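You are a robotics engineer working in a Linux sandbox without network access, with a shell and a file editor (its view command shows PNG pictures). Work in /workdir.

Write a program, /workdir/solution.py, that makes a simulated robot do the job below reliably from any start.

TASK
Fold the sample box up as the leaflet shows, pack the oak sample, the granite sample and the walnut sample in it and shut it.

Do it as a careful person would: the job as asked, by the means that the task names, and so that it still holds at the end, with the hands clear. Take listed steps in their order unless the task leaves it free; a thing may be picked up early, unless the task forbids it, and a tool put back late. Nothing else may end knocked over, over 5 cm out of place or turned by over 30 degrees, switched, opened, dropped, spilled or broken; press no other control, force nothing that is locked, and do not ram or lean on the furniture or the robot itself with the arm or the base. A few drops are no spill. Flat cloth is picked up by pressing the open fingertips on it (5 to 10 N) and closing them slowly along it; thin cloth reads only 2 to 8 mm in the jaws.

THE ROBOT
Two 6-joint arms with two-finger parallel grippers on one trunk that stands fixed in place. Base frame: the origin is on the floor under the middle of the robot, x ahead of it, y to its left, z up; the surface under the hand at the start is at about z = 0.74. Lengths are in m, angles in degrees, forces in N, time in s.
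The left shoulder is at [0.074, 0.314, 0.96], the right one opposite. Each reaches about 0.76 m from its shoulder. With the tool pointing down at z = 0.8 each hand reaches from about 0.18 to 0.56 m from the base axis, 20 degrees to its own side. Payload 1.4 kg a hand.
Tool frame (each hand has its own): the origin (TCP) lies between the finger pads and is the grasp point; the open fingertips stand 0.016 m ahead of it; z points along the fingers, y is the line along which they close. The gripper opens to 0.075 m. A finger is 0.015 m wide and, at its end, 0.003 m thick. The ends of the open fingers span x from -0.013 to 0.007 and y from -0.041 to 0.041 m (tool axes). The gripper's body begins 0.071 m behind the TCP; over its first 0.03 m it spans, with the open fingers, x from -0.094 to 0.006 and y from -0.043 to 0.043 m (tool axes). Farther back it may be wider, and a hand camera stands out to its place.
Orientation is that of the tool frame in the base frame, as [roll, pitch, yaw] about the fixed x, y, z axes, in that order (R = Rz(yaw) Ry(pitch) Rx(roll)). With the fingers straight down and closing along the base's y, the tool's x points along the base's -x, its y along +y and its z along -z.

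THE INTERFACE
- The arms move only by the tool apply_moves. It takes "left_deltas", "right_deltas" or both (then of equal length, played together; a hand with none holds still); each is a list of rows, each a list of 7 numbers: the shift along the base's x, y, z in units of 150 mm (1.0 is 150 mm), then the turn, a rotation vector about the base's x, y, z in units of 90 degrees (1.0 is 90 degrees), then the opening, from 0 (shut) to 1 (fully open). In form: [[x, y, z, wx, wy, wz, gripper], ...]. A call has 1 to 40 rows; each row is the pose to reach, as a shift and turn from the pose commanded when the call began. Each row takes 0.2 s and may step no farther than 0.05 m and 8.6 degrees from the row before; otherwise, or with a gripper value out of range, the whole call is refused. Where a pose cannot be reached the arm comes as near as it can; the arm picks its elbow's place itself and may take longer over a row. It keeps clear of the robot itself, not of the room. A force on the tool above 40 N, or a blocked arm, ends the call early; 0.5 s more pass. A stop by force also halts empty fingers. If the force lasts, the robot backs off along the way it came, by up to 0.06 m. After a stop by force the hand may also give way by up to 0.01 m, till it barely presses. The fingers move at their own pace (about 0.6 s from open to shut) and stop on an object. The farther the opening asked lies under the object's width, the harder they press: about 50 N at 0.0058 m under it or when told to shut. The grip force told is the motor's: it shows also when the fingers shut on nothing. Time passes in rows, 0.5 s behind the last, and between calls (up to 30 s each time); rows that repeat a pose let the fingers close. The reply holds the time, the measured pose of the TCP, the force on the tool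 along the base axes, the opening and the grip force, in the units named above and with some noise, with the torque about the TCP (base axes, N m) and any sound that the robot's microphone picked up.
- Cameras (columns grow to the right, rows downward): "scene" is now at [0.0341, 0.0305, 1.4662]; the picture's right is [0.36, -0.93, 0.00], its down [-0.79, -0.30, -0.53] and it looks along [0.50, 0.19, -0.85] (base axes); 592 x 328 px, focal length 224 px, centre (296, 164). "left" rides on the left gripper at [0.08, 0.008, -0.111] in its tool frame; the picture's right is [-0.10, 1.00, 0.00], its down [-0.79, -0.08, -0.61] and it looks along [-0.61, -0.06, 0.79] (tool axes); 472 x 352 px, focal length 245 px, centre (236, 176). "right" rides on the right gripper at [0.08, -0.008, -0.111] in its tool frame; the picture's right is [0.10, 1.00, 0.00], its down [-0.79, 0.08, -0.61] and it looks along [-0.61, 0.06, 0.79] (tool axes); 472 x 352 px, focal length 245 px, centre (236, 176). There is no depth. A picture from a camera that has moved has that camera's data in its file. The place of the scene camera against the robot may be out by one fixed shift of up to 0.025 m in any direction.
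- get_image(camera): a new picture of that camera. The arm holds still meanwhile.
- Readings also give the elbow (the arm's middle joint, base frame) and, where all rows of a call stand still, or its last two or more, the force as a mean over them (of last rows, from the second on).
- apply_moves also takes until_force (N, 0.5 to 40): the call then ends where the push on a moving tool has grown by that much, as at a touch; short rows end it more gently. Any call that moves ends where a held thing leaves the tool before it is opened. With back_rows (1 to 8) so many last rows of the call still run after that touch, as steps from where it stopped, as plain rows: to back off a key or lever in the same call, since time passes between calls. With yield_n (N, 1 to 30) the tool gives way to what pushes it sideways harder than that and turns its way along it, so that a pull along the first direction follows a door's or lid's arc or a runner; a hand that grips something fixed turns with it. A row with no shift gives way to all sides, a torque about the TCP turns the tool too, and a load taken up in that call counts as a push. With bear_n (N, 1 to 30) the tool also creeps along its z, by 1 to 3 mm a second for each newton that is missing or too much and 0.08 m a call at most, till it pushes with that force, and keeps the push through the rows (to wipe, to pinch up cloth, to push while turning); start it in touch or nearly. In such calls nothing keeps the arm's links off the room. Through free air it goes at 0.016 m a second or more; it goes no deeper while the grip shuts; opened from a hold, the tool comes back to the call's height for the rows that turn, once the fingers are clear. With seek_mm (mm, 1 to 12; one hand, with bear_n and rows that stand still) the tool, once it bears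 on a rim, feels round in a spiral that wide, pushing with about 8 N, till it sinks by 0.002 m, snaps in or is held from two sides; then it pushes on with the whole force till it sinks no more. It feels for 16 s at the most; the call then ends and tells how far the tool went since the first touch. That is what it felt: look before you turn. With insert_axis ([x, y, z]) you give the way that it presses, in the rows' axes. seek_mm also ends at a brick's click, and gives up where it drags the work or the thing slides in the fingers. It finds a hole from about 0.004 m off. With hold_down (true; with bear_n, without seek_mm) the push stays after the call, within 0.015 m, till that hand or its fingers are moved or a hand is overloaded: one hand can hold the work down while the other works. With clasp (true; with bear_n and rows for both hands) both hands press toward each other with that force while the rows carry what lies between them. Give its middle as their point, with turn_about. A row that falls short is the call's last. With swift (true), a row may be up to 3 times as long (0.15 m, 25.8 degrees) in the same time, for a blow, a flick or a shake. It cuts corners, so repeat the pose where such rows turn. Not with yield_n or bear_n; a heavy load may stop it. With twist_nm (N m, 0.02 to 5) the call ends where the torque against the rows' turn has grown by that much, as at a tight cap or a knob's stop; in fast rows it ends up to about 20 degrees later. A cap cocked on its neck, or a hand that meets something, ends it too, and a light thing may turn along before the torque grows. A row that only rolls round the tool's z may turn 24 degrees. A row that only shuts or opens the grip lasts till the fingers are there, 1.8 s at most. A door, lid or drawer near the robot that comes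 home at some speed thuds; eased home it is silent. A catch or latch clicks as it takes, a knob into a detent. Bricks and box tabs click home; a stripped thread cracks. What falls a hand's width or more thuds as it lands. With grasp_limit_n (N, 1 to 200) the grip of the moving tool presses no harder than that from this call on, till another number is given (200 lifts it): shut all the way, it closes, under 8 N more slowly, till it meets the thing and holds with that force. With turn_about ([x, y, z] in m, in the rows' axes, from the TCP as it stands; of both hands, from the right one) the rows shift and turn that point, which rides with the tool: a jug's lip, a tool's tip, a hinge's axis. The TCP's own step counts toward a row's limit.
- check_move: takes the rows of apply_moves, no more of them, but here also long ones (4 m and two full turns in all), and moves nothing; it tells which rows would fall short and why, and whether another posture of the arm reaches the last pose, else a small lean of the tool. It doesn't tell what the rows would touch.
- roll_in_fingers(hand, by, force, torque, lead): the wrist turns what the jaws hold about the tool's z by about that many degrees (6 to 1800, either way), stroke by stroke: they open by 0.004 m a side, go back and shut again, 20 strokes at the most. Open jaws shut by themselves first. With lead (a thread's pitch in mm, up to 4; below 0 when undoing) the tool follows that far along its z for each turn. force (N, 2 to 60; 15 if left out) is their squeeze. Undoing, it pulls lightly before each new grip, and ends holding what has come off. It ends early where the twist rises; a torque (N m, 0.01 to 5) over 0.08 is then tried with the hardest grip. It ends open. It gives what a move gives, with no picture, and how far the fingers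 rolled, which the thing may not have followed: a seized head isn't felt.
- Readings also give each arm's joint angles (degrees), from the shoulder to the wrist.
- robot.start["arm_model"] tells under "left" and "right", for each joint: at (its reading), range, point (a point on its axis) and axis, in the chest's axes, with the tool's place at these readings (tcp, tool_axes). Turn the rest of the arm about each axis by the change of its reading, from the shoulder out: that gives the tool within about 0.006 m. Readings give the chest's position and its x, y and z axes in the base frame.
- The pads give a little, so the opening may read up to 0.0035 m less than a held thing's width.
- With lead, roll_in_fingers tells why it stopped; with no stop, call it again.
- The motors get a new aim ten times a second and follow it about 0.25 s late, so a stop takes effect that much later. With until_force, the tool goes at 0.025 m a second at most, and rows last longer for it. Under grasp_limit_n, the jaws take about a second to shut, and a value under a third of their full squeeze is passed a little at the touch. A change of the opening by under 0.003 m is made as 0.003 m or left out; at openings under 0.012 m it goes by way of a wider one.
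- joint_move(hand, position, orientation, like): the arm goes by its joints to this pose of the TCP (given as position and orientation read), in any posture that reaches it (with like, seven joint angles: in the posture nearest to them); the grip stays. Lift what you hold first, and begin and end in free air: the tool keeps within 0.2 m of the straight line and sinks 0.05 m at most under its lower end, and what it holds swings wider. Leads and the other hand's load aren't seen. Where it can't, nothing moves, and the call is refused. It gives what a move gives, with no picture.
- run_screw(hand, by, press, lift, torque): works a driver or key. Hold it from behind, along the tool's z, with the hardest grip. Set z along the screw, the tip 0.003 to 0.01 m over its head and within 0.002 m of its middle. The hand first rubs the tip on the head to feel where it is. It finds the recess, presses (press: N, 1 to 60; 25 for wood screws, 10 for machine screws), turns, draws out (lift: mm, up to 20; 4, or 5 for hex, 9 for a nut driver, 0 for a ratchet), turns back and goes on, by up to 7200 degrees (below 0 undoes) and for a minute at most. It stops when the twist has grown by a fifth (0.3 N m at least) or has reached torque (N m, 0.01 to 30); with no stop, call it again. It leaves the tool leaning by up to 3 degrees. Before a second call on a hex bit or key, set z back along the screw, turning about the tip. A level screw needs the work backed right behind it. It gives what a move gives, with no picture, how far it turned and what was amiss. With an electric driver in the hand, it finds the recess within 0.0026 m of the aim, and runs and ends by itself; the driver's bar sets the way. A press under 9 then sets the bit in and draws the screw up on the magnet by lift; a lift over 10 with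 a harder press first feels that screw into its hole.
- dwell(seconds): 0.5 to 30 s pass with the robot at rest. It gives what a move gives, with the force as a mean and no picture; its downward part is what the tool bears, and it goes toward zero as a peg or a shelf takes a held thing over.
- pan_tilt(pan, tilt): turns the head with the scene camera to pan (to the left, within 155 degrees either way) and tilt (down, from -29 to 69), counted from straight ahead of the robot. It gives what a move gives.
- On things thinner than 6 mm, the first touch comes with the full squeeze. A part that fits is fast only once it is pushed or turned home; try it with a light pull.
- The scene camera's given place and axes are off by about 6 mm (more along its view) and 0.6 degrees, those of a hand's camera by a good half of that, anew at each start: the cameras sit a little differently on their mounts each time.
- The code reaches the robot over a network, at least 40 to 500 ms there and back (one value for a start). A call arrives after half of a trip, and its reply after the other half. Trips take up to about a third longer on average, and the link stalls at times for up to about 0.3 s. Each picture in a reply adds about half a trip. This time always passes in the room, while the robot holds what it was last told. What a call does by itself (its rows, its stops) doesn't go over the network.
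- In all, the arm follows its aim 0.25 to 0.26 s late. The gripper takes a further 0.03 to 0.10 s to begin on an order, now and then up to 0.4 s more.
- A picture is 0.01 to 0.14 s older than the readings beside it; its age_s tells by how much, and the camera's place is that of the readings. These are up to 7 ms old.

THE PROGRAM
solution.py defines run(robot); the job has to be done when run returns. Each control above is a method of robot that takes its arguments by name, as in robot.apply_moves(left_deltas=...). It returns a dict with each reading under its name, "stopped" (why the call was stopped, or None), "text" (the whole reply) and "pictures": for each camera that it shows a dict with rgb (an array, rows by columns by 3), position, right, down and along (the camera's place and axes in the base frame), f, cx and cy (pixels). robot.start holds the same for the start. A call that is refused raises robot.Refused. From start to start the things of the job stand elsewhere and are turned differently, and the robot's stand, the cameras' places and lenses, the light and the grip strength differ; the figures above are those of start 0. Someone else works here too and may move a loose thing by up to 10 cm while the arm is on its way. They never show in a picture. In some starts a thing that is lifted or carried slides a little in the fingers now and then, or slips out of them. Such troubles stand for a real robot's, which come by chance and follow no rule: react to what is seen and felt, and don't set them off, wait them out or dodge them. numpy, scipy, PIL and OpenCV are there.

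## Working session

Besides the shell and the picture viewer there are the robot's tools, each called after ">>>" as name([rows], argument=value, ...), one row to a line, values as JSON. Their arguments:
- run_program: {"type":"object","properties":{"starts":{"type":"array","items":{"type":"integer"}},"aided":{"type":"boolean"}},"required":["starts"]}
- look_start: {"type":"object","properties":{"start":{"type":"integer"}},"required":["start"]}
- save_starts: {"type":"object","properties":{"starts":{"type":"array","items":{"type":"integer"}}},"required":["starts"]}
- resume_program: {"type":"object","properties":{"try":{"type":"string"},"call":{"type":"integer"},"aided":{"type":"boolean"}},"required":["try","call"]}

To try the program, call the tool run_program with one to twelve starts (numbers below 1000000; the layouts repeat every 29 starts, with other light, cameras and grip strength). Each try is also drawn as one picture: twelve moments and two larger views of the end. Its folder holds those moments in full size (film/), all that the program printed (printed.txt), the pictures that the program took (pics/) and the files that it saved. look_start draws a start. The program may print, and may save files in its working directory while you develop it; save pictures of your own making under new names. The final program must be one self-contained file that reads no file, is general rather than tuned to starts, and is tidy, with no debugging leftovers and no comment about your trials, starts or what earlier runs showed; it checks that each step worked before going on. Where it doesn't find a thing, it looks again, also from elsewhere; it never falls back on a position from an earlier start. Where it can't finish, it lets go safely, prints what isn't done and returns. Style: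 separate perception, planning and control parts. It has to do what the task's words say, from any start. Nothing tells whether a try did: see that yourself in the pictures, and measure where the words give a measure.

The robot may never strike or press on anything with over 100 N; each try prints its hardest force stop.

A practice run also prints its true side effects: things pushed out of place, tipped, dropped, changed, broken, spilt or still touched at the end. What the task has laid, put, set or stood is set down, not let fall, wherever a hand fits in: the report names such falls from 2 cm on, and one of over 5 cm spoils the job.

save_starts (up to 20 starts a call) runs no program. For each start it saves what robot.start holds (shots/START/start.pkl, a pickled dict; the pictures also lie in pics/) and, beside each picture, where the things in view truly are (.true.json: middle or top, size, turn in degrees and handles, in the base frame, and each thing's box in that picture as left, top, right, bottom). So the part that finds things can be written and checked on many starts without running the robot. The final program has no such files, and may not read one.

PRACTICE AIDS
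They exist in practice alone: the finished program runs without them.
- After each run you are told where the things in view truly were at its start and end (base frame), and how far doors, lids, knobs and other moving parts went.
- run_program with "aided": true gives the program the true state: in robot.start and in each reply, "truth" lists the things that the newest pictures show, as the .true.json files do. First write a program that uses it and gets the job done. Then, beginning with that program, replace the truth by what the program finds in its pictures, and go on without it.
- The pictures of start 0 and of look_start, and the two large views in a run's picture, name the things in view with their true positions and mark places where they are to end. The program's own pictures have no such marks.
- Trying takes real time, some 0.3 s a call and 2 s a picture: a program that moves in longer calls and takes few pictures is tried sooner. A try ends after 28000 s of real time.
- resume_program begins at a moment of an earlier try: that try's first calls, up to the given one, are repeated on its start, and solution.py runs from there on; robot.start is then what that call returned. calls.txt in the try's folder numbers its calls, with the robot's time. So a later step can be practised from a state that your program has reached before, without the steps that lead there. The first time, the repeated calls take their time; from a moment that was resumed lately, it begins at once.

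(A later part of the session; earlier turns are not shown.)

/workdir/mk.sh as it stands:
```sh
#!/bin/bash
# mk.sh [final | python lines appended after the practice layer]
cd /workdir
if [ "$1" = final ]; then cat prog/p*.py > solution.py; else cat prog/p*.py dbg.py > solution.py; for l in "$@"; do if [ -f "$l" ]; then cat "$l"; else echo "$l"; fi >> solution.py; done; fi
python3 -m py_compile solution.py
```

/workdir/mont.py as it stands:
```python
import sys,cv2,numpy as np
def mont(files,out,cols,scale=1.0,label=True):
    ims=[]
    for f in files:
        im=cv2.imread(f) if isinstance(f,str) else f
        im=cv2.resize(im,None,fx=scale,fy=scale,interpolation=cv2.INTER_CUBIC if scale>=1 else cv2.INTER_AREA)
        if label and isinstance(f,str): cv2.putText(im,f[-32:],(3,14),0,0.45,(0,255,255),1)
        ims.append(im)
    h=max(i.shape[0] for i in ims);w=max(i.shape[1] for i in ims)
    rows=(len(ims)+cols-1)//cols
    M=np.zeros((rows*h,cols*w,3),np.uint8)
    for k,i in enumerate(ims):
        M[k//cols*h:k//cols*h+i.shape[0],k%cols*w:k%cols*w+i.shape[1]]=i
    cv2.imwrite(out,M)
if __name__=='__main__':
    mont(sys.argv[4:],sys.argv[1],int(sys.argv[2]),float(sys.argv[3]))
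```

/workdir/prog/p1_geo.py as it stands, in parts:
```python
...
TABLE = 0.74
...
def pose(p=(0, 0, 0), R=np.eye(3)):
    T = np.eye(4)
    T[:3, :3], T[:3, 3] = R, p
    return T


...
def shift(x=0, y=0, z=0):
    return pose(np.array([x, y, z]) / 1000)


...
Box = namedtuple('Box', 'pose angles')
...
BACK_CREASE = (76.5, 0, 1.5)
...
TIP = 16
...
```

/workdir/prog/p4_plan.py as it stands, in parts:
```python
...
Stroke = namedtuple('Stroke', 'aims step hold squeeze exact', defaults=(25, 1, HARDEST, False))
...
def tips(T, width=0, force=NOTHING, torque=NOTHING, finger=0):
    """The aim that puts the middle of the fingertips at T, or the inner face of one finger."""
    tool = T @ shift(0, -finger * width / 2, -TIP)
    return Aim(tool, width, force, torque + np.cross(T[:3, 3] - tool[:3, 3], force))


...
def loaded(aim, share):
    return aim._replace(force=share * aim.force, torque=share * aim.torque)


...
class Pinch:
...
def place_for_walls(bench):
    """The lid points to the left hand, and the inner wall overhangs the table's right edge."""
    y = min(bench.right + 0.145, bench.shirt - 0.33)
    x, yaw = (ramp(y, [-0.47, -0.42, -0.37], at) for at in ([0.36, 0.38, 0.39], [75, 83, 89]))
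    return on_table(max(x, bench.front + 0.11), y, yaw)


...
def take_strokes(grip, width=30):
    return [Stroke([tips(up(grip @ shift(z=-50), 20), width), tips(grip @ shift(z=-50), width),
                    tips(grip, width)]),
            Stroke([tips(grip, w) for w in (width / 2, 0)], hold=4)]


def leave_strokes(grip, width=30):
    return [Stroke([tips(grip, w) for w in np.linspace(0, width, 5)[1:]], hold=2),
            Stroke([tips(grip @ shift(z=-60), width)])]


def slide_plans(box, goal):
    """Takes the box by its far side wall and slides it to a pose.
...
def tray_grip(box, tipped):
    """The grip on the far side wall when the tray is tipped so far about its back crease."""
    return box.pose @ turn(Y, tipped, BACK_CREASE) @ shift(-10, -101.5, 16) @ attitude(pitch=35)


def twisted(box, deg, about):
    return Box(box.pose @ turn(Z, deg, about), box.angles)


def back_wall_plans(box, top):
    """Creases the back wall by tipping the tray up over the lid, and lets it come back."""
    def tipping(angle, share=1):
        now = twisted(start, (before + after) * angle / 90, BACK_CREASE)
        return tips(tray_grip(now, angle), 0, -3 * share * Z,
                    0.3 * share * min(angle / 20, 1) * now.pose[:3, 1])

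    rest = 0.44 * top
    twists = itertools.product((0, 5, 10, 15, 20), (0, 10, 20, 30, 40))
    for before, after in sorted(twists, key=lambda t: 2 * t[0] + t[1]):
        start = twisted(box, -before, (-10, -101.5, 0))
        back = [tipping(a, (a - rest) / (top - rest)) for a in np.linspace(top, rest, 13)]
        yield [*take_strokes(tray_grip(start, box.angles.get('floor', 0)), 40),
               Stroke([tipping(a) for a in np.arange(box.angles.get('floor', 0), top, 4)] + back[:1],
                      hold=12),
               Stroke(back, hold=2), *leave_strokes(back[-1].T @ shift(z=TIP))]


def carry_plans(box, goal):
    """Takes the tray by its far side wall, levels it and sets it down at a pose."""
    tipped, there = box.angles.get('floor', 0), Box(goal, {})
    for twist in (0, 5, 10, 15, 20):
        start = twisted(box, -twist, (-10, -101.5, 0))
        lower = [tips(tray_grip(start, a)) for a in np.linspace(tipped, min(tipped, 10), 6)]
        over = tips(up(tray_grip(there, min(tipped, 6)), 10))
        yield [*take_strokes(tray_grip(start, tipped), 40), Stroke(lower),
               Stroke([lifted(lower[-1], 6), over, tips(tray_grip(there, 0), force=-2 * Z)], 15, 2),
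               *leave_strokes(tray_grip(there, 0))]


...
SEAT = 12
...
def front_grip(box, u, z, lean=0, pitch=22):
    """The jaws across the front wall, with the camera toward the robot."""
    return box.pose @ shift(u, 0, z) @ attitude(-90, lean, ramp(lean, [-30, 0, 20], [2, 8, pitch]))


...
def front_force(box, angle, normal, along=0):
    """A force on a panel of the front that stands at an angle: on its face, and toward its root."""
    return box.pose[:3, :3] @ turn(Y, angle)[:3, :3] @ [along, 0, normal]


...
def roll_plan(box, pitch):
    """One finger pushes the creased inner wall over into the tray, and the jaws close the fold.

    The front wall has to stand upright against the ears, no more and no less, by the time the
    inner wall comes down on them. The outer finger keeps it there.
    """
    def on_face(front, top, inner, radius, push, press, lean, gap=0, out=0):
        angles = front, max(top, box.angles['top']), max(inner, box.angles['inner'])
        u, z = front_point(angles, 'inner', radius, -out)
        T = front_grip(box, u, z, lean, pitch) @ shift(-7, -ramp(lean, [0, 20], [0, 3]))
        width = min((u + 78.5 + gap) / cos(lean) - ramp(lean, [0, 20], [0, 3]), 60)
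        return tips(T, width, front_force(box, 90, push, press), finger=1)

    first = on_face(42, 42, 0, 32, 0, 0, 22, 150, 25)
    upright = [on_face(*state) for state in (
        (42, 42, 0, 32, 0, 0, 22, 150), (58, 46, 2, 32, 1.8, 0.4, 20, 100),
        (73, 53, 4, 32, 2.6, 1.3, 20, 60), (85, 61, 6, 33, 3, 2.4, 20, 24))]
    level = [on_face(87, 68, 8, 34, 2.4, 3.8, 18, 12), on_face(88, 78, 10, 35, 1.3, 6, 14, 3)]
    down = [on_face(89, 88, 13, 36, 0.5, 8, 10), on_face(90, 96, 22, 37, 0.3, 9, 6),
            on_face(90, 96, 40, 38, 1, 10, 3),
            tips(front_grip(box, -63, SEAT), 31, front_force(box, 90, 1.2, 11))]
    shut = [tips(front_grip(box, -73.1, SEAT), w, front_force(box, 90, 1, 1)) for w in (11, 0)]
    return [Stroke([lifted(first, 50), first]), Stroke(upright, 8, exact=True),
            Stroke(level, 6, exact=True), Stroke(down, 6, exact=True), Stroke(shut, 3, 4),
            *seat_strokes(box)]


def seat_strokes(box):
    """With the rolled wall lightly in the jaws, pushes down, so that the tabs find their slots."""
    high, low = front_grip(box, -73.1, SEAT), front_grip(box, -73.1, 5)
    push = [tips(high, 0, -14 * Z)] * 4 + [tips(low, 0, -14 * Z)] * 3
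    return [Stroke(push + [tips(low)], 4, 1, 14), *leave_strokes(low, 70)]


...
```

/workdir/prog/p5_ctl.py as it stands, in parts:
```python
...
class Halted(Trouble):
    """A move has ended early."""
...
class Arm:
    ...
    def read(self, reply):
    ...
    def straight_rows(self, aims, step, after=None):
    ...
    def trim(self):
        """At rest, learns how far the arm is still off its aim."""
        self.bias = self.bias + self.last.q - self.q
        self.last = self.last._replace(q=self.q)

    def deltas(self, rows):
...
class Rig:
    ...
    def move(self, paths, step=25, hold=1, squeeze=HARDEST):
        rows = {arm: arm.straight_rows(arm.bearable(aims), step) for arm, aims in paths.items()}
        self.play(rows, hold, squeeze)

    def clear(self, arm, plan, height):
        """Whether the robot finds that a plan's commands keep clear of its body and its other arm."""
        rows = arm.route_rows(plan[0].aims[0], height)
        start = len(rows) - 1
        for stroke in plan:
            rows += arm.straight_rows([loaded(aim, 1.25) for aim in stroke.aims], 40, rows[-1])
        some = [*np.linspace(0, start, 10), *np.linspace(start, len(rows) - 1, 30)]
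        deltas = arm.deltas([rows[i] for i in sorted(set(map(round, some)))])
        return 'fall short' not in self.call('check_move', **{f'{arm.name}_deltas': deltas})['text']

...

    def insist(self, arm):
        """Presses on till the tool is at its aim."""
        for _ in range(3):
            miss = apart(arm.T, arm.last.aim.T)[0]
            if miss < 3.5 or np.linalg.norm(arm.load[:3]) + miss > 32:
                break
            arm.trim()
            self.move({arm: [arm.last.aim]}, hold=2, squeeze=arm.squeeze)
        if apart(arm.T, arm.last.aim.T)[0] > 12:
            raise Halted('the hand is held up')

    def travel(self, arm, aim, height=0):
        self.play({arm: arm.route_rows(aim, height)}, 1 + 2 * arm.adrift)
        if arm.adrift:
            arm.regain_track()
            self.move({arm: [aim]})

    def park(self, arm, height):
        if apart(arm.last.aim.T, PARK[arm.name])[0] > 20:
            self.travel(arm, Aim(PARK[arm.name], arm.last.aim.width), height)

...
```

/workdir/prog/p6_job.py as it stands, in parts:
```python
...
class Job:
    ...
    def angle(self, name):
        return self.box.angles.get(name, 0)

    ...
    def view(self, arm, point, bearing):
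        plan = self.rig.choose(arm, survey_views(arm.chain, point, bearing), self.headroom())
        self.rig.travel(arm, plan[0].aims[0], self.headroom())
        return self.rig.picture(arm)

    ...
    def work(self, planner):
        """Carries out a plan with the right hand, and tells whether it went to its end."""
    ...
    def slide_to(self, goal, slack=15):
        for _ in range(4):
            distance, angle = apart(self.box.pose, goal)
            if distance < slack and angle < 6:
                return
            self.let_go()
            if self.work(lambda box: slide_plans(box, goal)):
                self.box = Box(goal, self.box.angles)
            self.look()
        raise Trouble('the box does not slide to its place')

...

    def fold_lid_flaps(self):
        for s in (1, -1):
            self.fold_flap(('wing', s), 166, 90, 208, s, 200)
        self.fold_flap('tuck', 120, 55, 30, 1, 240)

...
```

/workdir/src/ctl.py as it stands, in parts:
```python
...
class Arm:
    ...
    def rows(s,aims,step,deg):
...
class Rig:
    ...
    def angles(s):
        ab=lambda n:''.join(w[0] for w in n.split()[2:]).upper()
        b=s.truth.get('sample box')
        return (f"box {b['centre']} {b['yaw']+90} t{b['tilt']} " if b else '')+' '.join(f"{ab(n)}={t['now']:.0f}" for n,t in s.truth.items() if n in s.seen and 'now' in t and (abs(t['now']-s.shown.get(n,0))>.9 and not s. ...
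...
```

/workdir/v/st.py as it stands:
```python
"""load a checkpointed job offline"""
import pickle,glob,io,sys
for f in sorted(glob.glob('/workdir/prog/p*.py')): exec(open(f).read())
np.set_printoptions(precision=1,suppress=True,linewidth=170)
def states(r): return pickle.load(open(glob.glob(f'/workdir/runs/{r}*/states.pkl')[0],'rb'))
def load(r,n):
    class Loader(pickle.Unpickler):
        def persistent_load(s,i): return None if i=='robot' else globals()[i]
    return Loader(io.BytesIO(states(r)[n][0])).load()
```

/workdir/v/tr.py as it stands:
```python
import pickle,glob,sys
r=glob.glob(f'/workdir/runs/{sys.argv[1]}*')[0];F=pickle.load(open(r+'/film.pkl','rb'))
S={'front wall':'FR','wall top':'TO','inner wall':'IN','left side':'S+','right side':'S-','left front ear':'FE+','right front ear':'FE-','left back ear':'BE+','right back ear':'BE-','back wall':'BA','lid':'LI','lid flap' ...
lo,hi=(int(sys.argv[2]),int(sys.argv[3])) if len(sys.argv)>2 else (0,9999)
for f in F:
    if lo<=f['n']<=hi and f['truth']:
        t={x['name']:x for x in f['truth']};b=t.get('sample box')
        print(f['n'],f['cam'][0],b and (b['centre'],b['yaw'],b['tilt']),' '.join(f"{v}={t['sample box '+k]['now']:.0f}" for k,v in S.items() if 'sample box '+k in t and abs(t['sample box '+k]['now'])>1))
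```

>>> resume_program(try="074_start17", call=335, aided=true)

```text
start 17: the program ran to its end; ended at 827 s after 199 calls; force stops 0; side effects: none; picture: runs/078_start17/film.png
truly, at the start (base frame, m): sample box middle [0.45, -0.129, 0.741], turned -120.0 degrees; oak sample middle [0.626, 0.289, 0.758], turned 178.0 degrees; sample box inside top [0.452, -0.13, 0.743], turned -120.0 degrees; granite sample middle [0.622, 0.183, 0.758], turned 178.0 degrees; walnut sample middle [0.619, 0.077, 0.758], turned 178.0 degrees; sample box wall top middle [0.339, -0.064, 0.741], turned to -0.0 degrees (shut 90.0, open 0.0); sample box front wall middle [0.363, -0.078, 0.741], turned to -0.0 degrees (shut 90.0, open 0.0); sample box inner wall middle [0.315, -0.05, 0.741], turned to -0.0 degrees (shut 90.0, open 0.0); sample box right front ear middle [0.298, -0.186, 0.741], turned to -0.0 degrees (shut 90.0, open 0.0); sample box right side middle [0.387, -0.238, 0.741], turned to 0.0 degrees (shut 90.0, open 0.0); sample box left front ear middle [0.426, 0.031, 0.741], turned to -0.0 degrees (shut 90.0, open 0.0); orange work t-shirt middle [0.437, 0.223, 0.751], its own corners (two of the hem, then the upper outer ends) [[0.391, 0.38, 0.749], [0.483, 0.38, 0.75], [0.537, 0.278, 0.75], [0.336, 0.278, 0.75]], the middle of its top edge [0.437, 0.406, 0.742], 28% lying open; sample box left side middle [0.514, -0.02, 0.741], turned to 0.0 degrees (shut 90.0, open 0.0); sample box back wall middle [0.538, -0.18, 0.741], turned to -0.0 degrees (shut 90.0, open 0.0); sample box right back ear middle [0.474, -0.289, 0.741], turned to 0.0 degrees (shut 90.0, open 0.0); sample box left back ear middle [0.601, -0.071, 0.741], turned to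 0.0 degrees (shut 90.0, open 0.0)
truly, at the end (base frame, m): sample box middle [0.416, -0.254, 0.789], turned 12.0 degrees; oak sample middle [0.626, 0.289, 0.758], turned 178.0 degrees; granite sample middle [0.622, 0.183, 0.758], turned 178.0 degrees; walnut sample middle [0.619, 0.077, 0.758], turned 178.0 degrees; sample box left lid wing middle [0.265, -0.098, 0.742], turned to 0.1 degrees (shut 90.0, open 0.0); sample box left back ear middle [0.328, -0.197, 0.762], turned to 86.7 degrees (shut 90.0, open 0.0); sample box left side middle [0.314, -0.261, 0.808], turned to 89.1 degrees (shut 90.0, open 0.0); sample box lid middle [0.378, -0.077, 0.741], turned to -0.0 degrees (shut 90.0, open 0.0); sample box back wall middle [0.399, -0.171, 0.741], turned to 38.0 degrees (shut 90.0, open 0.0); sample box lid flap middle [0.359, 0.013, 0.742], turned to 0.9 degrees (shut 90.0, open 0.0); sample box right back ear middle [0.473, -0.167, 0.762], turned to 87.9 degrees (shut 90.0, open 0.0); sample box wall top middle [0.422, -0.281, 0.873], turned to 88.6 degrees (shut 90.0, open 0.0); sample box front wall middle [0.426, -0.298, 0.855], turned to 89.4 degrees (shut 90.0, open 0.0); sample box right lid wing middle [0.491, -0.05, 0.742], turned to 0.8 degrees (shut 90.0, open 0.0); sample box right side middle [0.512, -0.218, 0.808], turned to 91.6 degrees (shut 90.0, open 0.0); orange work t-shirt middle [0.437, 0.223, 0.751], its own corners (two of the hem, then the upper outer ends) [[0.391, 0.38, 0.749], [0.483, 0.38, 0.75], [0.537, 0.278, 0.75], [0.336, 0.278, 0.75]], the middle of its top edge [0.437, 0.406, 0.742], 28% lying open
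truly, parts that move: sample box wall top turns from 90 (shut) to 0 (open) degrees: -0 at the start, -0.7 to 98.2 on the way, 88.6 at the end; sample box front wall turns from 90 (shut) to 0 (open) degrees: -0 at the start, -0.1 to 90 on the way, 89.4 at the end; sample box inner wall turns from 90 (shut) to 0 (open) degrees: -0 at the start, -0.8 to 111.2 on the way, 90.6 at the end; sample box right front ear turns from 90 (shut) to 0 (open) degrees: -0 at the start, -0 to 102.9 on the way, 89.6 at the end; sample box right side turns from 90 (shut) to 0 (open) degrees: 0 at the start, 0 to 91.6 on the way, 91.6 at the end; sample box left front ear turns from 90 (shut) to 0 (open) degrees: -0 at the start, -0 to 103.1 on the way, 103.1 at the end; sample box left side turns from 90 (shut) to 0 (open) degrees: 0 at the start, 0 to 91.1 on the way, 89.1 at the end; sample box back wall turns from 90 (shut) to 0 (open) degrees: -0 at the start, -0.8 to 90.5 on the way, 38 at the end
[415] says: heard: click, click
[486] says: right hand out of reach, approached as far as the arm can: row 13 (row 13: the arm would meet the robot's body; short by 0.018 m and 4.0 degrees)
[503] says: right hand out of reach, approached as far as the arm can: row 13 (row 13: the arm would meet the robot's body; short by 0.014 m and 3.0 degrees)
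[530] says: right hand out of reach, approached as far as the arm can: row 13 (row 13: the arm would meet the robot's body; short by 0.008 m and 2.0 degrees)
[534] LATE in 8
4@335 5@383 6@428 7@458 8@481 380s
```

```bash
cd /workdir; cat runs/078_start17/log.txt | grep -v track | cut -c1-200
```

```text
[335] STEP 4 rolling over the front wall 0s
[338]   hover 141 0.78 [-1.3 -0.9  0.3]
[340]     r tip [-134    7   -4] err [ 6  4 -1] [ 1 -1  0] F [-8 -3 -2] w75/75  FE-=88
[342]     r tip [-92   2  36] err [ 5  3 -1] [0 0 0] F [-3  0  4] w30/30  FR=61 TO=7 IN=6
[344]     r tip [-111   10   34] err [ 1 -1  0] [-1  0  0] F [4 1 6] w13/13  FR=41 TO=84 IN=9
[346]     r tip [-114   12   39] err [1 2 0] [0 0 0] F [ 1  0 -2] w35/35  FR=39 TO=43 IN=1
[348]     r tip [-114   11  118] err [ 1  1 -1] [0 0 0] F [ 2  0 -3] w35/35 
[354] look at 0.390 -0.276 89 off [-1.9 -1.9] -0.1 t0
[357]   hover 145 0.79 [-1.  -0.5  0.1]
[359]     r tip [-174    4   63] err [0 0 1] [0 0 0] F [0 1 2] w60/60 
[360]     before r tip [-74   5  62] err [ 4  0 -1] [0 0 0] F [-4 -3  2] w57/56
[362]     r tip [-77   5  63] err [1 0 0] [0 0 0] F [ 0 -3  0] w57/56  TO=60 IN=4 FE+=93 FE-=93
[363]     before r tip [-62   6  51] err [ 0  1 -1] [0 0 0] F [0 4 5] w44/44
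[364]     r tip [-62   6  51] err [ 0  1 -1] [0 0 0] F [0 4 5] w44/44  TO=75 IN=8 S+=85 S-=85 FE-=103
[365]     before r tip [-61  10   6] err [ 3 -2 -6] [ 0 -1  0] F [ 0 -1  7] w31/31
[369]     r tip [-62  13  12] err [1 2 0] [0 0 0] F [ 0 -4 -1] w31/31  TO=98 IN=55 S+=91 S-=91 FE-=90
[371]     r tip [-73  13  23] err [ 2  1 11] [0 0 0] F [ 3  0 -4] w12/0  TO=70 IN=106 LI=4
[373]     r tip [-76  15   9] err [-2  4  4] [1 1 0] F [ 2 -1 -3] w9/0  IN=109 LI=0
[375]     r tip [-80  17  10] err [-5  5  5] [1 2 0] F [ 1  0 -3] w70/70 
[377]     r tip [-81  22  79] err [-7  2 15] [0 2 0] F [ 2  0 -2] w70/70 
[383] look at 0.387 -0.279 88 off [ 0.1 -2.7] 0.2 t0 FR 91/90 TO 90/70 IN 90/108 FE+ 87/93
[383] STEP 5 locking the front wall 122s
[386]   hover 211 0.89 [ 2.5  1.4 -0.3]
[388]     r tip [-71   2  53] err [-1  0 -1] [0 1 0] F [0 0 1] w0/0  S+=90 S-=90
[390]     r tip [-70   2  52] err [-1  1 -2] [0 0 0] F [-1  1  9] w0/0 
[392]     r tip [-70   3  51] err [ 0  1 -3] [0 0 0] F [-1  1 15] w0/0 
[394]     r tip [-70   3  49] err [ 0  1 -5] [0 0 0] F [-1  1 26] w0/0  IN=106
[396]     r tip [-72   1  94] err [-2 -1  0] [0 1 0] F [ 0  0 -2] w0/0 
[399]   hover 151 0.77 [ 0.2 -0.4 -0.1]
[401]     r tip [-75  -2  13] err [-1 -1  1] [0 1 0] F [-1  1  3] w50/50 
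[403]     r tip [-73  -1  12] err [ 0 -1  0] [0 0 0] F [ 0 -1  4] w8/0  IN=111
[405]     r tip [-72  -1  10] err [ 1 -1  5] [0 1 0] F [-1 -1  7] w9/0  TO=76 IN=104
[407]     r tip [-72   1   4] err [ 1  1 -1] [0 0 0] F [-1  0  2] w70/70  IN=103
[409]     r tip [-74   9  63] err [-1  1 -1] [0 1 0] F [ 1 -2 -3] w70/70 
[412]   hover 209 0.89 [ 1.7  1.6 -0.3]
[414]     r tip [-70   2  54] err [1 0 0] [0 0 0] F [ 0 -1  1] w0/0 
[415] says: heard: click, click
[416]     r tip [-69   3  51] err [ 1  1 -3] [0 0 0] F [0 0 8] w0/0  TO=81 IN=98
[418]     r tip [-68   2  50] err [ 2  0 -4] [0 0 0] F [-1 -1 16] w0/0 
[420]     r tip [-67   5  46] err [ 3  3 -8] [1 0 0] F [-1  0 25] w0/0  TO=89 IN=91
[422]     r tip [-69   2  94] err [1 0 0] [0 0 0] F [ 0  0 -2] w0/0 
[428] look at 0.387 -0.279 88 off [ 0.4 -2.7] 0.2 t0 FE+ 87/93 FE- 86/90
[428] STEP 6 folding in the back ears 197s
[431]   hover 58 0.83 [ 2.2  1.1 -0.1]
[433]     r tip [123 130  27] err [ 0 -2  1] [-1  0  0] F [ 0 -1  2] w4/4 
[435]     r tip [37 95 28] err [-7 -1  1] [0 2 0] F [ 3 -2 -2] w19/19  BE+=161
[437]     r tip [90 87 77] err [-1 -4  0] [-1  1  0] F [-1 -1 -3] w45/45  BE+=88
[443] look at 0.388 -0.279 88 off [-0.7 -1.6] 0.1 t0 FE+ 86/93 FE- 85/90
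[446]   hover 61 0.92 [ 2.7 -2.1  0.4]
[448]     r tip [ 123 -134   33] err [0 0 5] [-1  1  0] F [-1  3  2] w4/4 
[450]     r tip [ 37 -93  30] err [-8  2  3] [0 2 0] F [1 6 1] w18/19  BE-=161
[452]     r tip [ 88 -89  77] err [-4  1  0] [0 2 0] F [ 0  0 -2] w45/45  BE-=86
[458] look at 0.388 -0.279 88 off [-0.9 -1.6] 0.0 t0 FE+ 85/93 FE- 85/90
[458] STEP 7 folding up the back wall 258s
[463]   hover 198 0.89 [0.4 0.4 0.2]
[465]     r tip [  -7 -100   15] err [ 2  1 -1] [0 0 0] F [-3 -3  2] w40/40 
[467]     r tip [  -7 -100   13] err [ 2  1 -3] [0 0 0] F [ 0 -2  2] w2/0 
[469]     r tip [143 -79  92] err [-1 -2  4] [0 1 0] F [-2  0  4] w2/0  BA=90 LI=3 BE+=90 S-=92 BE-=90
[471]     r tip [  52 -112   68] err [ 5 -1  0] [ 0 -1  0] F [ 3 -2  0] w2/0  BA=40 LI=-0 BE+=87 BE-=88
[473]     r tip [  50 -112   68] err [ 3 -1 -1] [ 0 -1  0] F [ 1 -3  0] w30/30 
[475]     r tip [  56 -107  127] err [ 4  2 -2] [1 0 0] F [ 1 -1 -3] w30/30 
[481] look at 0.406 -0.267 101 off [-0.6 -1. ] -0.6 t38 FE+ 85/93
[481] STEP 8 folding the wings and the tuck flap 319s
[481] pinch ('wing', 1) 0->50 anchor 27
[482] check: right hand would fall short: row 19, 20, 21 (row 19: the arm would meet the robot's body; short by 0.006 m and 1.0 degrees; another posture of the arm
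[485]   hover 50 0.79 [ 2.4  0.8 -0. ]
[486] says: right hand out of reach, approached as far as the arm can: row 13 (row 13: the arm would meet the robot's body; short by 0.018 m and 4.0 degrees)
[490]     r tip [166 132  55] err [-21  20  -1] [ 4  5 -1] F [ 0  0 -3] w75/75  BA=38
[497] look at 0.407 -0.269 102 off [1.  0.4] 0.1 t38 FE+ 85/93 W+ 5/0 FE- 85/90
[497] pinch ('wing', 1) 0->50 anchor 27
[498] check: right hand would fall short: row 18, 19, 20, 21 (row 18: the arm would meet the robot's body; short by 0.006 m and 1.0 degrees; another posture of the
[499] check: right hand would fall short: row 19, 20, 21 (row 19: the arm would meet the robot's body; short by 0.003 m and 1.0 degrees; another posture of the arm
[502]   hover 63 0.83 [1.3 1.1 0.1]
[503] says: right hand out of reach, approached as far as the arm can: row 13 (row 13: the arm would meet the robot's body; short by 0.014 m and 3.0 degrees)
[507]     r tip [157 125  51] err [-11  14  -3] [3 3 0] F [-1  0 -4] w75/75 
[514] look at 0.408 -0.270 102 off [1.1 0.4] 0.2 t38 FE+ 85/93 W+ 5/0 FE- 85/90
[514] pinch ('wing', 1) 0->50 anchor 27
[515] check: right hand would fall short: row 18, 19, 20, 21 (row 18: the arm would meet the robot's body; short by 0.013 m and 2.0 degrees; another posture of the
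[516] check: right hand would fall short: row 18, 19, 20, 21 (row 18: the arm would meet the robot's body; short by 0.005 m and 1.0 degrees; another posture of the
[517] check: right hand would fall short: row 19, 20, 21 (row 19: the arm would meet the robot's body; short by 0.004 m and 1.0 degrees; another posture of the arm
[518] check: right hand would fall short: row 18, 19, 20, 21 (row 18: the arm would meet the robot's body; short by 0.021 m and 4.0 degrees; another posture of the
[519] check: right hand would fall short: row 18, 19, 20, 21 (row 18: the arm would meet the robot's body; short by 0.014 m and 3.0 degrees; another posture of the
[520] check: right hand would fall short: row 18, 19, 20, 21 (row 18: the arm would meet the robot's body; short by 0.006 m and 1.0 degrees; another posture of the
[521] check: right hand would fall short: row 18, 19, 20, 21, 22 (row 18: the arm would meet the robot's body; short by 0.025 m and 5.0 degrees; another posture of
[522] check: right hand would fall short: row 18, 19, 20, 21 (row 18: the arm would meet the robot's body; short by 0.016 m and 3.0 degrees; another posture of the
[523] check: right hand would fall short: row 18, 19, 20, 21 (row 18: the arm would meet the robot's body; short by 0.009 m and 2.0 degrees; another posture of the
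[524] check: right hand would fall short: row 18, 19, 20, 21 (row 18: the arm would meet the robot's body; short by 0.022 m and 5.0 degrees; another posture of the
[525] check: right hand would fall short: row 18, 19, 20, 21 (row 18: the arm would meet the robot's body; short by 0.012 m and 3.0 degrees; another posture of the
[526] check: right hand would fall short: row 19, 20, 21 (row 19: the arm would meet the robot's body; short by 0.009 m and 2.0 degrees; another posture of the arm
[529]   hover 100 0.78 [ 0.2  1.8 -0. ]
[530] says: right hand out of reach, approached as far as the arm can: row 13 (row 13: the arm would meet the robot's body; short by 0.008 m and 2.0 degrees)
[534]     r tip [168 126  53] err [-1  8  0] [2 0 0] F [-1  0 -2] w74/75 
[534] LATE in 8
[534] {'check_move': [45, 12.9], 'apply_moves': [84, 326.2], 'get_image': [70, 33.1]}
```

```bash
cd /workdir; python3 v/tr.py 078 358 481 | cut -c1-150; ls runs/078_start17/pics | sed -n 1,80p | tr '\n' ' '
```

```text
359 s ([0.405, -0.274, 0.742], -1.0, 0) FR=39 TO=43 IN=1 FE+=86 FE-=88 BE+=-10
362 s ([0.405, -0.274, 0.741], -1.0, 0) TO=60 IN=4 S+=81 S-=81 FE+=93 FE-=93
364 s ([0.405, -0.274, 0.741], -1.0, 0) TO=75 IN=8 S+=85 S-=85 FE-=103 BE+=-10
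369 s ([0.402, -0.275, 0.744], -2.0, 1) TO=98 IN=55 S+=91 S-=91 FE-=90 BE+=-10
371 s ([0.402, -0.275, 0.751], -2.0, 4) TO=70 IN=106 S+=90 S-=90 FE-=90 BE+=-10 LI=4
373 s ([0.4, -0.276, 0.742], -2.0, 0) TO=71 IN=109 S+=90 S-=90 FE-=90 BE+=-10
375 s ([0.4, -0.276, 0.741], -2.0, 0) TO=70 IN=109 S+=90 S-=90 FE-=90 BE+=-10
377 s ([0.4, -0.276, 0.742], -2.0, 0) TO=70 IN=108 S+=90 S-=90 FE-=90 BE+=-10
380 r ([0.4, -0.276, 0.742], -2.0, 0) FR=90 TO=70 IN=108 S+=90 BE+=-10 BE-=-10
383 r ([0.4, -0.276, 0.742], -2.0, 0) FR=90 TO=70 IN=108 BE+=-10 BE-=-10
386 r ([0.4, -0.276, 0.742], -2.0, 0) FR=90 TO=70 IN=107 S+=90 S-=90 BE+=-10
388 s ([0.4, -0.276, 0.742], -2.0, 0) FR=90 TO=70 IN=107 S+=90 S-=90 BE+=-10
390 s ([0.4, -0.276, 0.741], -2.0, 0) FR=90 TO=70 IN=107 S+=90 S-=90 BE+=-10
392 s ([0.4, -0.276, 0.741], -2.0, 0) FR=90 TO=70 IN=106 S+=89 S-=90 BE+=-10
394 s ([0.4, -0.276, 0.741], -2.0, 0) FR=90 TO=71 IN=106 S+=89 S-=90 BE+=-10
396 s ([0.4, -0.276, 0.742], -2.0, 0) FR=90 TO=70 IN=106 S+=89 S-=90 BE+=-10
399 r ([0.4, -0.276, 0.742], -2.0, 0) FR=90 TO=70 IN=106 S+=89 S-=90 BE+=-10
401 s ([0.4, -0.276, 0.742], -2.0, 0) FR=90 TO=70 IN=106 S+=89 S-=90 BE+=-10
403 s ([0.4, -0.276, 0.742], -2.0, 0) FR=90 TO=69 IN=111 S+=88 S-=88 BE+=-10
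405 s ([0.4, -0.276, 0.742], -2.0, 0) FR=90 TO=76 IN=104 S+=89 S-=89 BE+=-10
407 s ([0.4, -0.276, 0.742], -2.0, 0) FR=90 TO=76 IN=103 S+=89 S-=89 BE+=-10
409 s ([0.4, -0.276, 0.742], -2.0, 0) FR=90 TO=76 IN=103 S+=89 S-=89 BE+=-10
412 r ([0.4, -0.276, 0.742], -2.0, 0) FR=90 TO=76 IN=103 S+=89 S-=89 BE+=-10
414 s ([0.4, -0.276, 0.742], -2.0, 0) FR=90 TO=76 IN=103 S+=89 S-=89 BE+=-10
416 s ([0.4, -0.276, 0.742], -2.0, 0) FR=90 TO=81 IN=98 S+=89 S-=89 BE+=-10
418 s ([0.4, -0.276, 0.742], -2.0, 0) FR=90 TO=81 IN=98 S+=89 S-=89 BE+=-10
420 s ([0.4, -0.276, 0.742], -2.0, 0) FR=90 TO=89 IN=91 S+=89 S-=89 BE+=-10
422 s ([0.4, -0.276, 0.742], -2.0, 0) FR=89 TO=89 IN=90 S+=89 S-=89 BE+=-10
425 r ([0.4, -0.276, 0.742], -2.0, 0) TO=89 IN=90 S+=89 BE+=-10 BE-=-10
428 r ([0.4, -0.276, 0.742], -2.0, 0) FR=89 TO=89 IN=90 BE+=-10 BE-=-10
431 r ([0.4, -0.276, 0.742], -2.0, 0) TO=89 IN=90 S+=89 BE+=-10 BE-=-10
433 s ([0.4, -0.276, 0.742], -2.0, 0) TO=89 IN=90 S+=89 S-=89 BE+=-10 BE-=-10
435 s ([0.402, -0.277, 0.742], -2.0, 0) TO=89 IN=90 S+=89 S-=89 BE+=161 BE-=-10
437 s ([0.402, -0.277, 0.742], -2.0, 0) TO=89 IN=90 S+=89 S-=89 BE+=88 BE-=-10
440 r ([0.402, -0.277, 0.742], -2.0, 0) TO=89 IN=90 S+=89 BE+=88 BE-=-10
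443 r ([0.402, -0.277, 0.742], -2.0, 0) FR=89 TO=89 IN=90 S+=89 BE+=88 BE-=-10
446 r ([0.402, -0.277, 0.742], -2.0, 0) TO=89 IN=90 S+=89 S-=89 BE-=-10
448 s ([0.402, -0.277, 0.742], -2.0, 0) S+=89 S-=89 BE+=88 BE-=-10
450 s ([0.402, -0.277, 0.742], -2.0, 0) TO=89 IN=90 S+=89 S-=91 BE+=88 BE-=161
452 s ([0.402, -0.277, 0.742], -2.0, 0) TO=89 IN=90 S+=89 S-=91 BE+=88 BE-=86
455 r ([0.402, -0.277, 0.742], -2.0, 0) TO=89 IN=90 S+=89 BE+=88 BE-=86
458 r ([0.402, -0.277, 0.742], -2.0, 0) FR=89 TO=89 IN=90 S-=91 BE+=88 BE-=86
463 r ([0.402, -0.277, 0.742], -2.0, 0) FR=89 TO=89 IN=90 S+=89 S-=91 BE+=88 BE-=86
465 s ([0.402, -0.277, 0.742], -2.0, 0) FR=89 TO=89 IN=90 S+=89 S-=91 BE+=88 BE-=86
467 s ([0.401, -0.276, 0.742], -2.0, 0) FR=89 TO=89 IN=90 S+=89 S-=90 BE+=88 BE-=86
469 s ([0.402, -0.2, 0.82], 27.0, 93) FR=89 TO=89 S+=89 S-=92 BE+=90 BE-=90 BA=90 LI=3
471 s ([0.416, -0.249, 0.792], 11.0, 40) FR=89 TO=89 S+=89 S-=92 BE+=87 BE-=88 BA=40
473 s ([0.416, -0.25, 0.789], 12.0, 38) FR=89 TO=89 S+=89 S-=92 BE+=87 BE-=88 BA=38
475 s ([0.416, -0.25, 0.789], 12.0, 38) FR=89 TO=89 S+=89 S-=92 BE+=87 BE-=88 BA=38
478 r ([0.416, -0.25, 0.789], 12.0, 38) FR=89 TO=89 S+=89 S-=92 BE+=87 BE-=88 BA=38
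481 r ([0.416, -0.25, 0.789], 12.0, 38) FR=89 TO=89 S+=89 S-=92 BE+=87 BE-=88 BA=38
379_right.json 379_right.png 382_right.json 382_right.png 384_scene.json 384_scene.png 386_scene.json 386_scene.png 388_scene.json 388_scene.png 390_scene.json 390_scene.png 392_scene.json 392_scene.png 395_right.json 395_right.png 398_right.json 398_right.png 401_right.json 401_right.png 403_scene.json 403_scene.png 406_scene.json 406_scene.png 408_scene.json 408_scene.png 413_scene.json 413_scene.png 415_scene.json 415_scene.png 417_scene.json 417_scene.png 419_scene.json 419_scene.png 421_scene.json 421_scene.png 424_right.json 424_right.png 427_right.json 427_right.png 430_right.json 430_right.png 432_scene.json 432_scene.png 434_scene.json 434_scene.png 436_scene.json 436_scene.png 438_scene.json 438_scene.png 440_scene.json 440_scene.png 443_right.json 443_right.png 445_scene.json 445_scene.png 447_scene.json 447_scene.png 449_scene.json 449_scene.png 451_scene.json 451_scene.png 453_scene.json 453_scene.png 456_right.json 456_right.png 458_scene.json 458_scene.png 460_scene.json 460_scene.png 462_scene.json 462_scene.png 464_scene.json 464_scene.png 466_scene.json 466_scene.png 469_right.json 469_right.png 472_right.json 472_right.png 
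```

View /workdir/runs/078_start17/film.png

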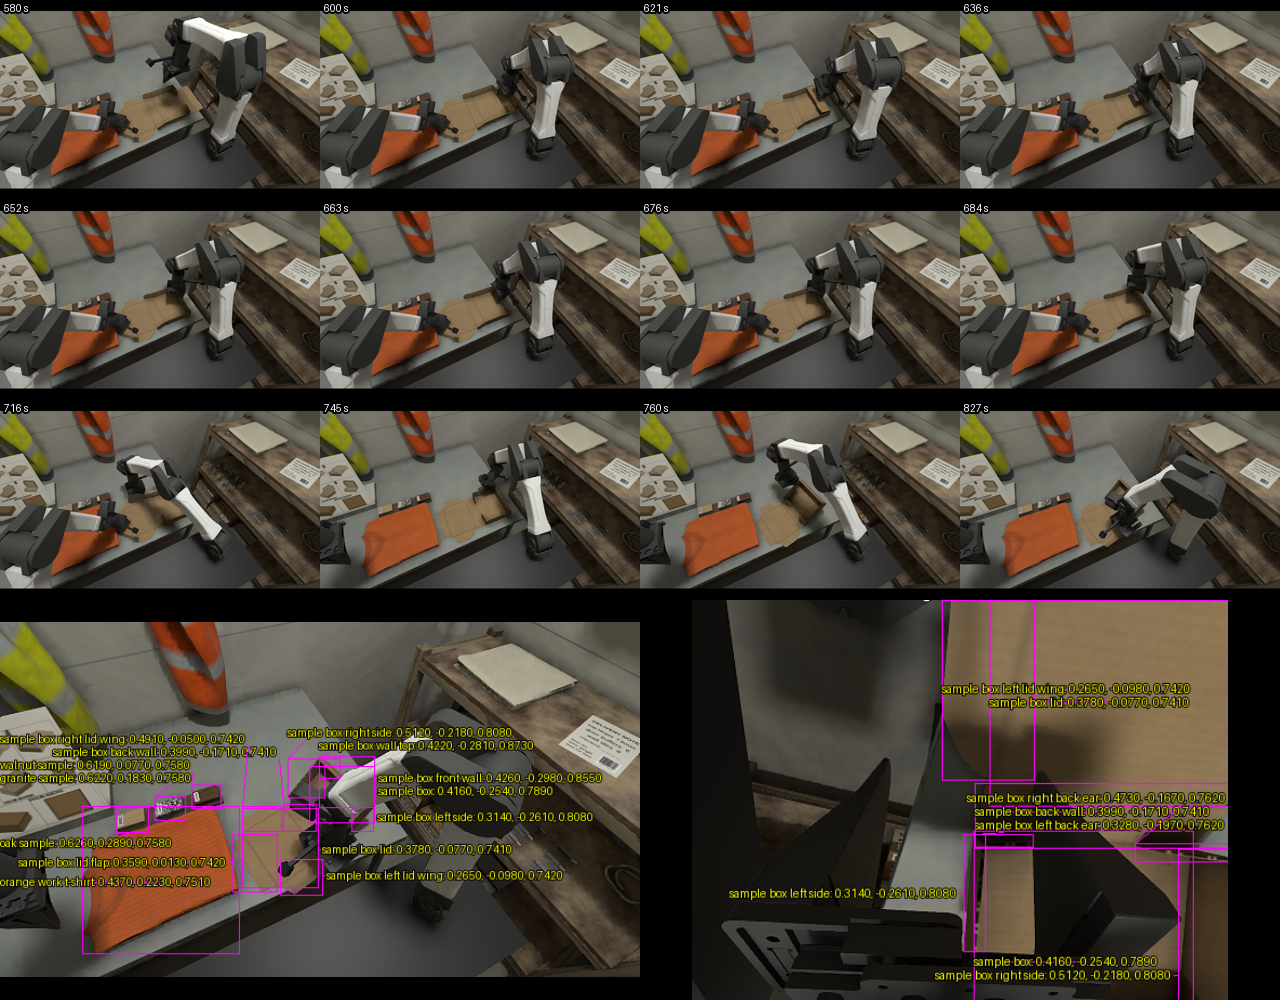

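```bash
cd /workdir; python3 - <<'P'
import cv2,glob
from mont import mont
fs=[f'runs/078_start17/pics/{n}_right.png' for n in (379,382,424,427,469,472)]
ims=[(255*(cv2.imread(f)[::-1,::-1]/255.)**0.7).astype('u1').copy() for f in fs]
mont(ims,'v/a.png',3,1.3)
P
```

```text
(no output)
```

View /workdir/v/a.png

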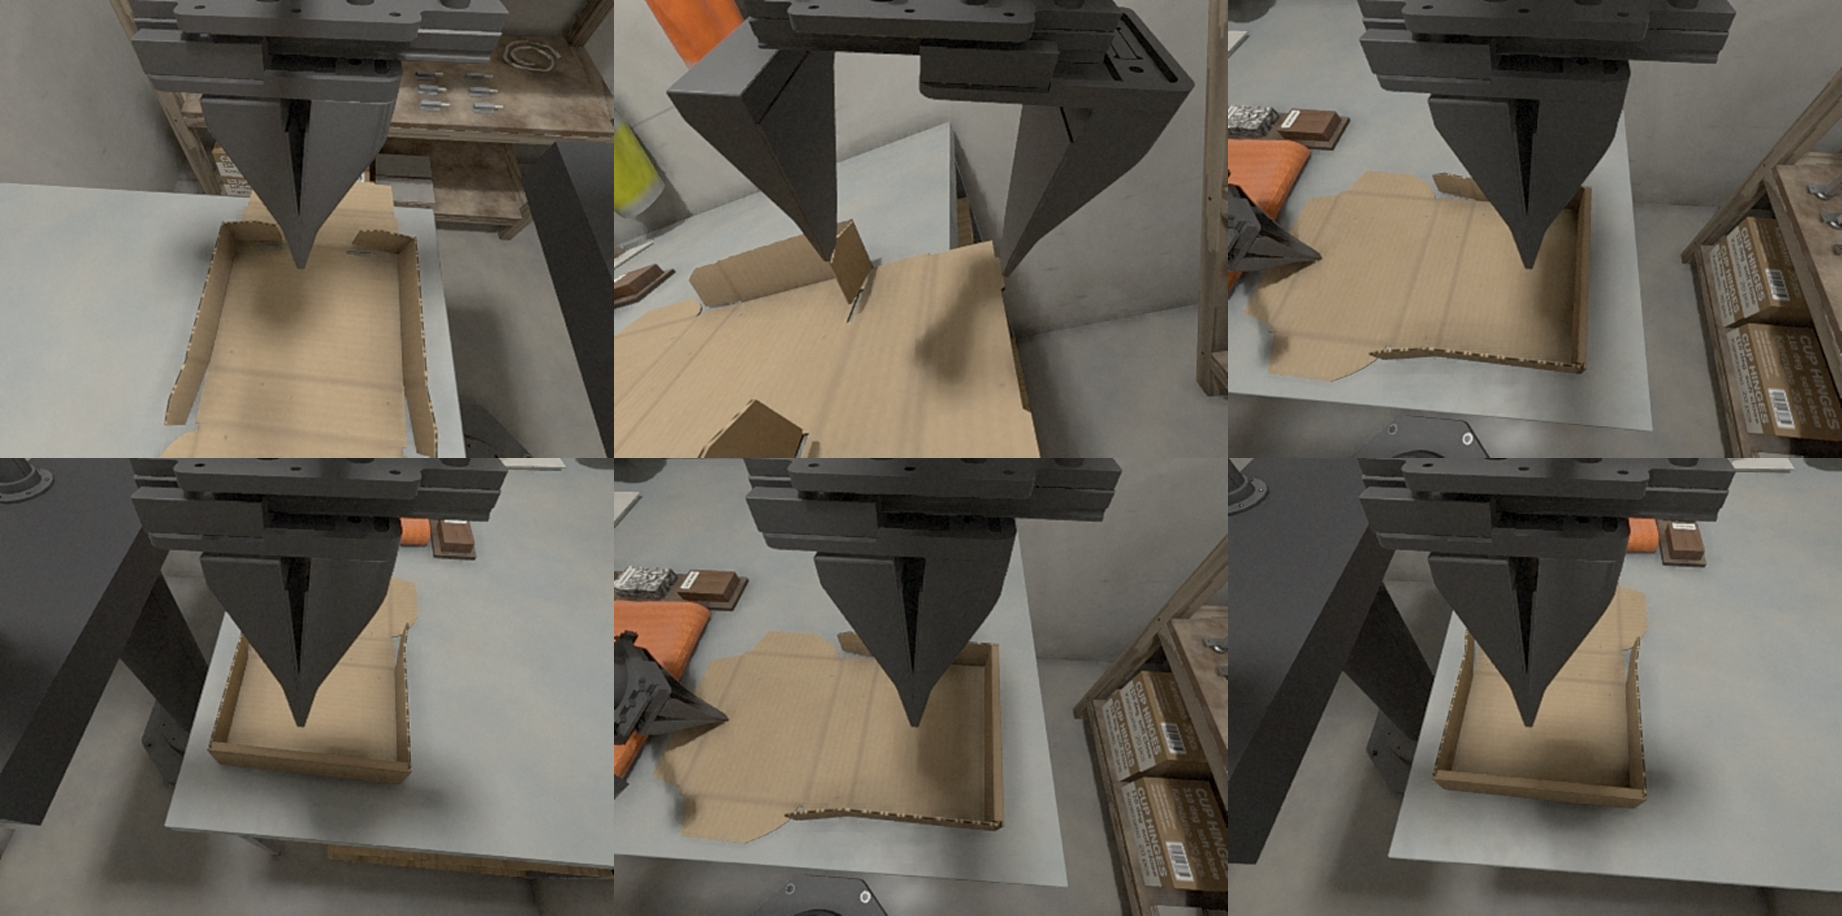

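```bash
cd /workdir; python3 - <<'P'
def sub(f,a,b,n=1):
    s=open(f).read();assert s.count(a)>=1,(f,a);open(f,'w').write(s.replace(a,b) if n==0 else s.replace(a,b,n))
def between(f,a,b,new):
    s=open(f).read();i=s.index(a);k=s.index(b,i);open(f,'w').write(s[:i]+new+s[k:])
g,pl,c,j='prog/p1_geo.py','prog/p4_plan.py','prog/p5_ctl.py','prog/p6_job.py'
between(c,"    def insist(self","    def travel(self",'''    def insist(self, arm):
        """Pushes and presses harder till the tool is at its aim, or deeper."""
        for tries in (3, 2, 1, 0):
            aim = arm.last.aim
            miss = np.minimum(1000 * (aim.T - arm.T)[:3, 3], [np.inf, np.inf, 0])
            force = aim.force + [0.4, 0.4, 1.2] * miss
            if not tries or np.linalg.norm(miss) < 3.5 or np.linalg.norm(force) > 28:
                break
            self.move({arm: [aim._replace(force=force)]}, hold=2, squeeze=arm.squeeze)
        if np.linalg.norm(miss) > 12:
            raise Halted('the hand is held up')

''')
sub(c,'''        """At rest, learns how far the arm is still off its aim."""
        self.bias = self.bias + self.last.q - self.q
        self.last = self.last._replace(q=self.q)
''','''        """At rest in free air, learns how far the arm is still off its aim."""
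        self.bias = self.bias + self.last.q - self.q
''')
between(c,"        start = len(rows) - 1\n","        return 'fall short'",'''        some = list(np.linspace(0, len(rows) - 1, 8))
        for stroke in plan:
            rows += arm.straight_rows([loaded(aim, 1.25) for aim in stroke.aims], 40, rows[-1])
            some.append(len(rows) - 1)
        some += list(np.linspace(some[7], some[-1], 40 - len(some)))
        deltas = arm.deltas([rows[i] for i in sorted(set(map(round, some)))])
''')
sub(pl,"            on_face(90, 96, 40, 38, 1, 10, 3),\n            tips(front_grip(box, -63, SEAT), 31, front_force(box, 90, 1.2, 11))]",
"            on_face(90, 96, 40, 38, 1, 8, 3),\n            tips(front_grip(box, -63, SEAT), 31, front_force(box, 90, 1.2, 6))]")
sub(pl,"front_force(box, 90, 1, 1)) for w","front_force(box, 90, 1, 3)) for w")
sub(pl,"push = [tips(high, 0, -14 * Z)] * 4 + [tips(low, 0, -14 * Z)] * 3","push = [tips(high, 0, -16 * Z)] * 4 + [tips(low, 0, -16 * Z)] * 3")
between(pl,"def back_wall_plans","def carry_plans",'''def back_wall_plans(box, top):
    """Creases the back wall by tipping the tray up over the lid, and lets it come back.

    Meanwhile the box is twisted on the table as far as the hand needs it.
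    """
    def tipping(angle, twist, share=1):
        now = twisted(start, twist, BACK_CREASE)
        return tips(tray_grip(now, angle), 0, -3 * share * Z,
                    0.3 * share * min(angle / 20, 1) * now.pose[:3, 1])

    twists = itertools.product((0, 5, 10, 15, 20), (0, 10, 20, 30, 40), (0, 5, 10, 15))
    for first, most, last in sorted(twists, key=lambda t: 2 * t[0] + t[1] + 2 * t[2]):
        start, tipped = twisted(box, -first, (-10, -101.5, 0)), box.angles.get('floor', 0)
        there = [tipping(a, (first + most) * a / top) for a in np.linspace(tipped, top, 24)]
        back = [tipping((0.44 + 0.56 * s) * top, first + last + s * (most - last), s)
                for s in np.linspace(1, 0, 13)]
        yield [*take_strokes(tray_grip(start, tipped), 40), Stroke(there, hold=12),
               Stroke(back, hold=2), *leave_strokes(back[-1].T @ shift(z=TIP))]


def drag_plans(box, goal):
    """Takes the tipped tray by its far side wall and drags the box to a pose, the lid down."""
    for twist in (0, 3, 5):
        first, last = (tray_grip(place, box.angles['floor'])
                       for place in (box, twisted(Box(goal, {}), twist, BACK_CREASE)))
        yield [*take_strokes(first, 40), Stroke([tips(last)], 12, 2), *leave_strokes(last)]


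''')
sub(j,'''            if self.work(lambda box: slide_plans(box, goal)):''','''            planner = drag_plans if self.angle('floor') > 10 else slide_plans
            if self.work(lambda box: planner(box, goal)):''')
sub(j,'''    def fold_lid_flaps(self):
''','''    def fold_lid_flaps(self):
        self.slide_to(place_for_walls(self.bench), 18)
''')
P
cat v/t9.py
```

```text
exec(open('/workdir/v/st.py').read())
j=load('067_start2',108);R,L=j.right,j.left
def idx(arm,plans):
    for i,plan in enumerate(plans):
        if within_reach(arm.chain,arm.last.q,plan): return i
    return '-'
sides={('side',1):85,('side',-1):85}
for sh in (-.134,-.083,-.034,.016,.066):
    be=Bench(.2,sh-.483,sh);S=place_for_sides(be);B=place_for_walls(be);b=Box(S,{});o=[]
    o.append([idx(R,slide_plans(Box(on_table(.45,sh-.2,yaw),{('side',-1):60}),S)) for yaw in (-35,10)])
    o.append([idx(R,Pinch(('side',-1),a,157).plans(b,0,-1)) for a in (60,70,82)])
    o.append([idx(R,Pinch(('side',1),a,157).plans(b,0,1)) for a in (0,18,30,70,82)])
    o.append([idx(R,slide_plans(Box(S@shift(y=-18),sides),B))])
    b=Box(B,sides);o.append([idx(R,ear_plans(R.chain,b,(k,s),160)) for k in ('front ear','back ear') for s in (1,-1)])
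    o.append([idx(L,hold_plans(L.chain,b)),idx(R,roll_plans(b)),idx(R,seat_plans(b)),idx(R,click_plans(b,0)),idx(R,back_wall_plans(b,92))])
    for s in (1,-1): o.append([idx(R,Pinch(('wing',s),a,166).plans(b,208,s)) for a in (0,20,65,85)])
    o.append([idx(R,Pinch('tuck',a,120).plans(b,30,1)) for a in (0,20,40)])
    o.append([idx(R,carry_plans(Box(B,{'floor':40}),place_for_packing(be)))])
    print(sh,*[''.join(f'{v:>3}' for v in r)+' |' for r in o])
```

```bash
cd /workdir; sed -i 's/idx(R,roll_plans(b))/idx(R,front_plans(b,raise_plan)),idx(R,front_plans(bent(b,{"front":45,"top":42,"inner":3}),roll_plan))/; s/o.append(\[idx(R,carry_plans/o.append([idx(R,drag_plans(Box(B@turn(Z,8),{"floor":40}),B)),idx(R,carry_plans/' v/t9.py; time python3 v/t9.py; cat exp/x1.py
```

```text
-0.134   0  0 |   0  0  0 |   0  0  0  0  0 |   0 |   0  3  0  0 |   2  0  0  0  0 18 |   0  0  0  0 |   0  0  0  0 |   0  0  0 |   0  0 |
-0.083   0  0 |   0  0  0 |   0  0  0  0  0 |   0 |   0  3  0  0 |   0  0  0  0  0  8 |   0  0  0  0 |   0  0  0  0 |   0  0  0 |   0  0 |
-0.034   0  0 |   0  0  0 |   0  0  0  0  0 |   0 |   0  1  0  0 |   0  0  0  0  0  8 |   0  0  0  0 |   0  0  0  0 |   0  0  0 |   0  0 |
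0.016   0  0 |   0  0  0 |   0  0  0  0  0 |   0 |   0  0  0  0 |   0  0  0  0  0  6 |   0  0  0  0 |   0  0  0  0 |   0  0  0 |   0  0 |
0.066   0  0 |   0  0  0 |   0  0  0  0  0 |   0 |   0  0  0  1 |   0  0  0  0  0 13 |   0  0  2  0 |   2  1  0  0 |   0  0  0 |   0  0 |
def EXTRA(job):
    for arm,y in ((job.left,.3),(job.left,.1),(job.right,-.05)): job.view(arm,np.array([.6,y,TABLE]),0);job.park(arm)
real	0m6.015s
user	0m6.010s
sys	0m0.094s
```

```bash
cd /workdir; cat > exp/x1.py <<'P'
def EXTRA(job):
    job.park(job.right)
    for arm,ys in ((job.left,(.3,.1)),(job.right,(-.05,))):
        for y in ys: job.view(arm,np.array([.6,y,TABLE]),0)
        job.park(arm)
P
./mk.sh "PEEK=[4,5,6,7,8,9];STOP=10;LIMIT=[1700,900]" exp/x1.py
```

```text
(no output)
```

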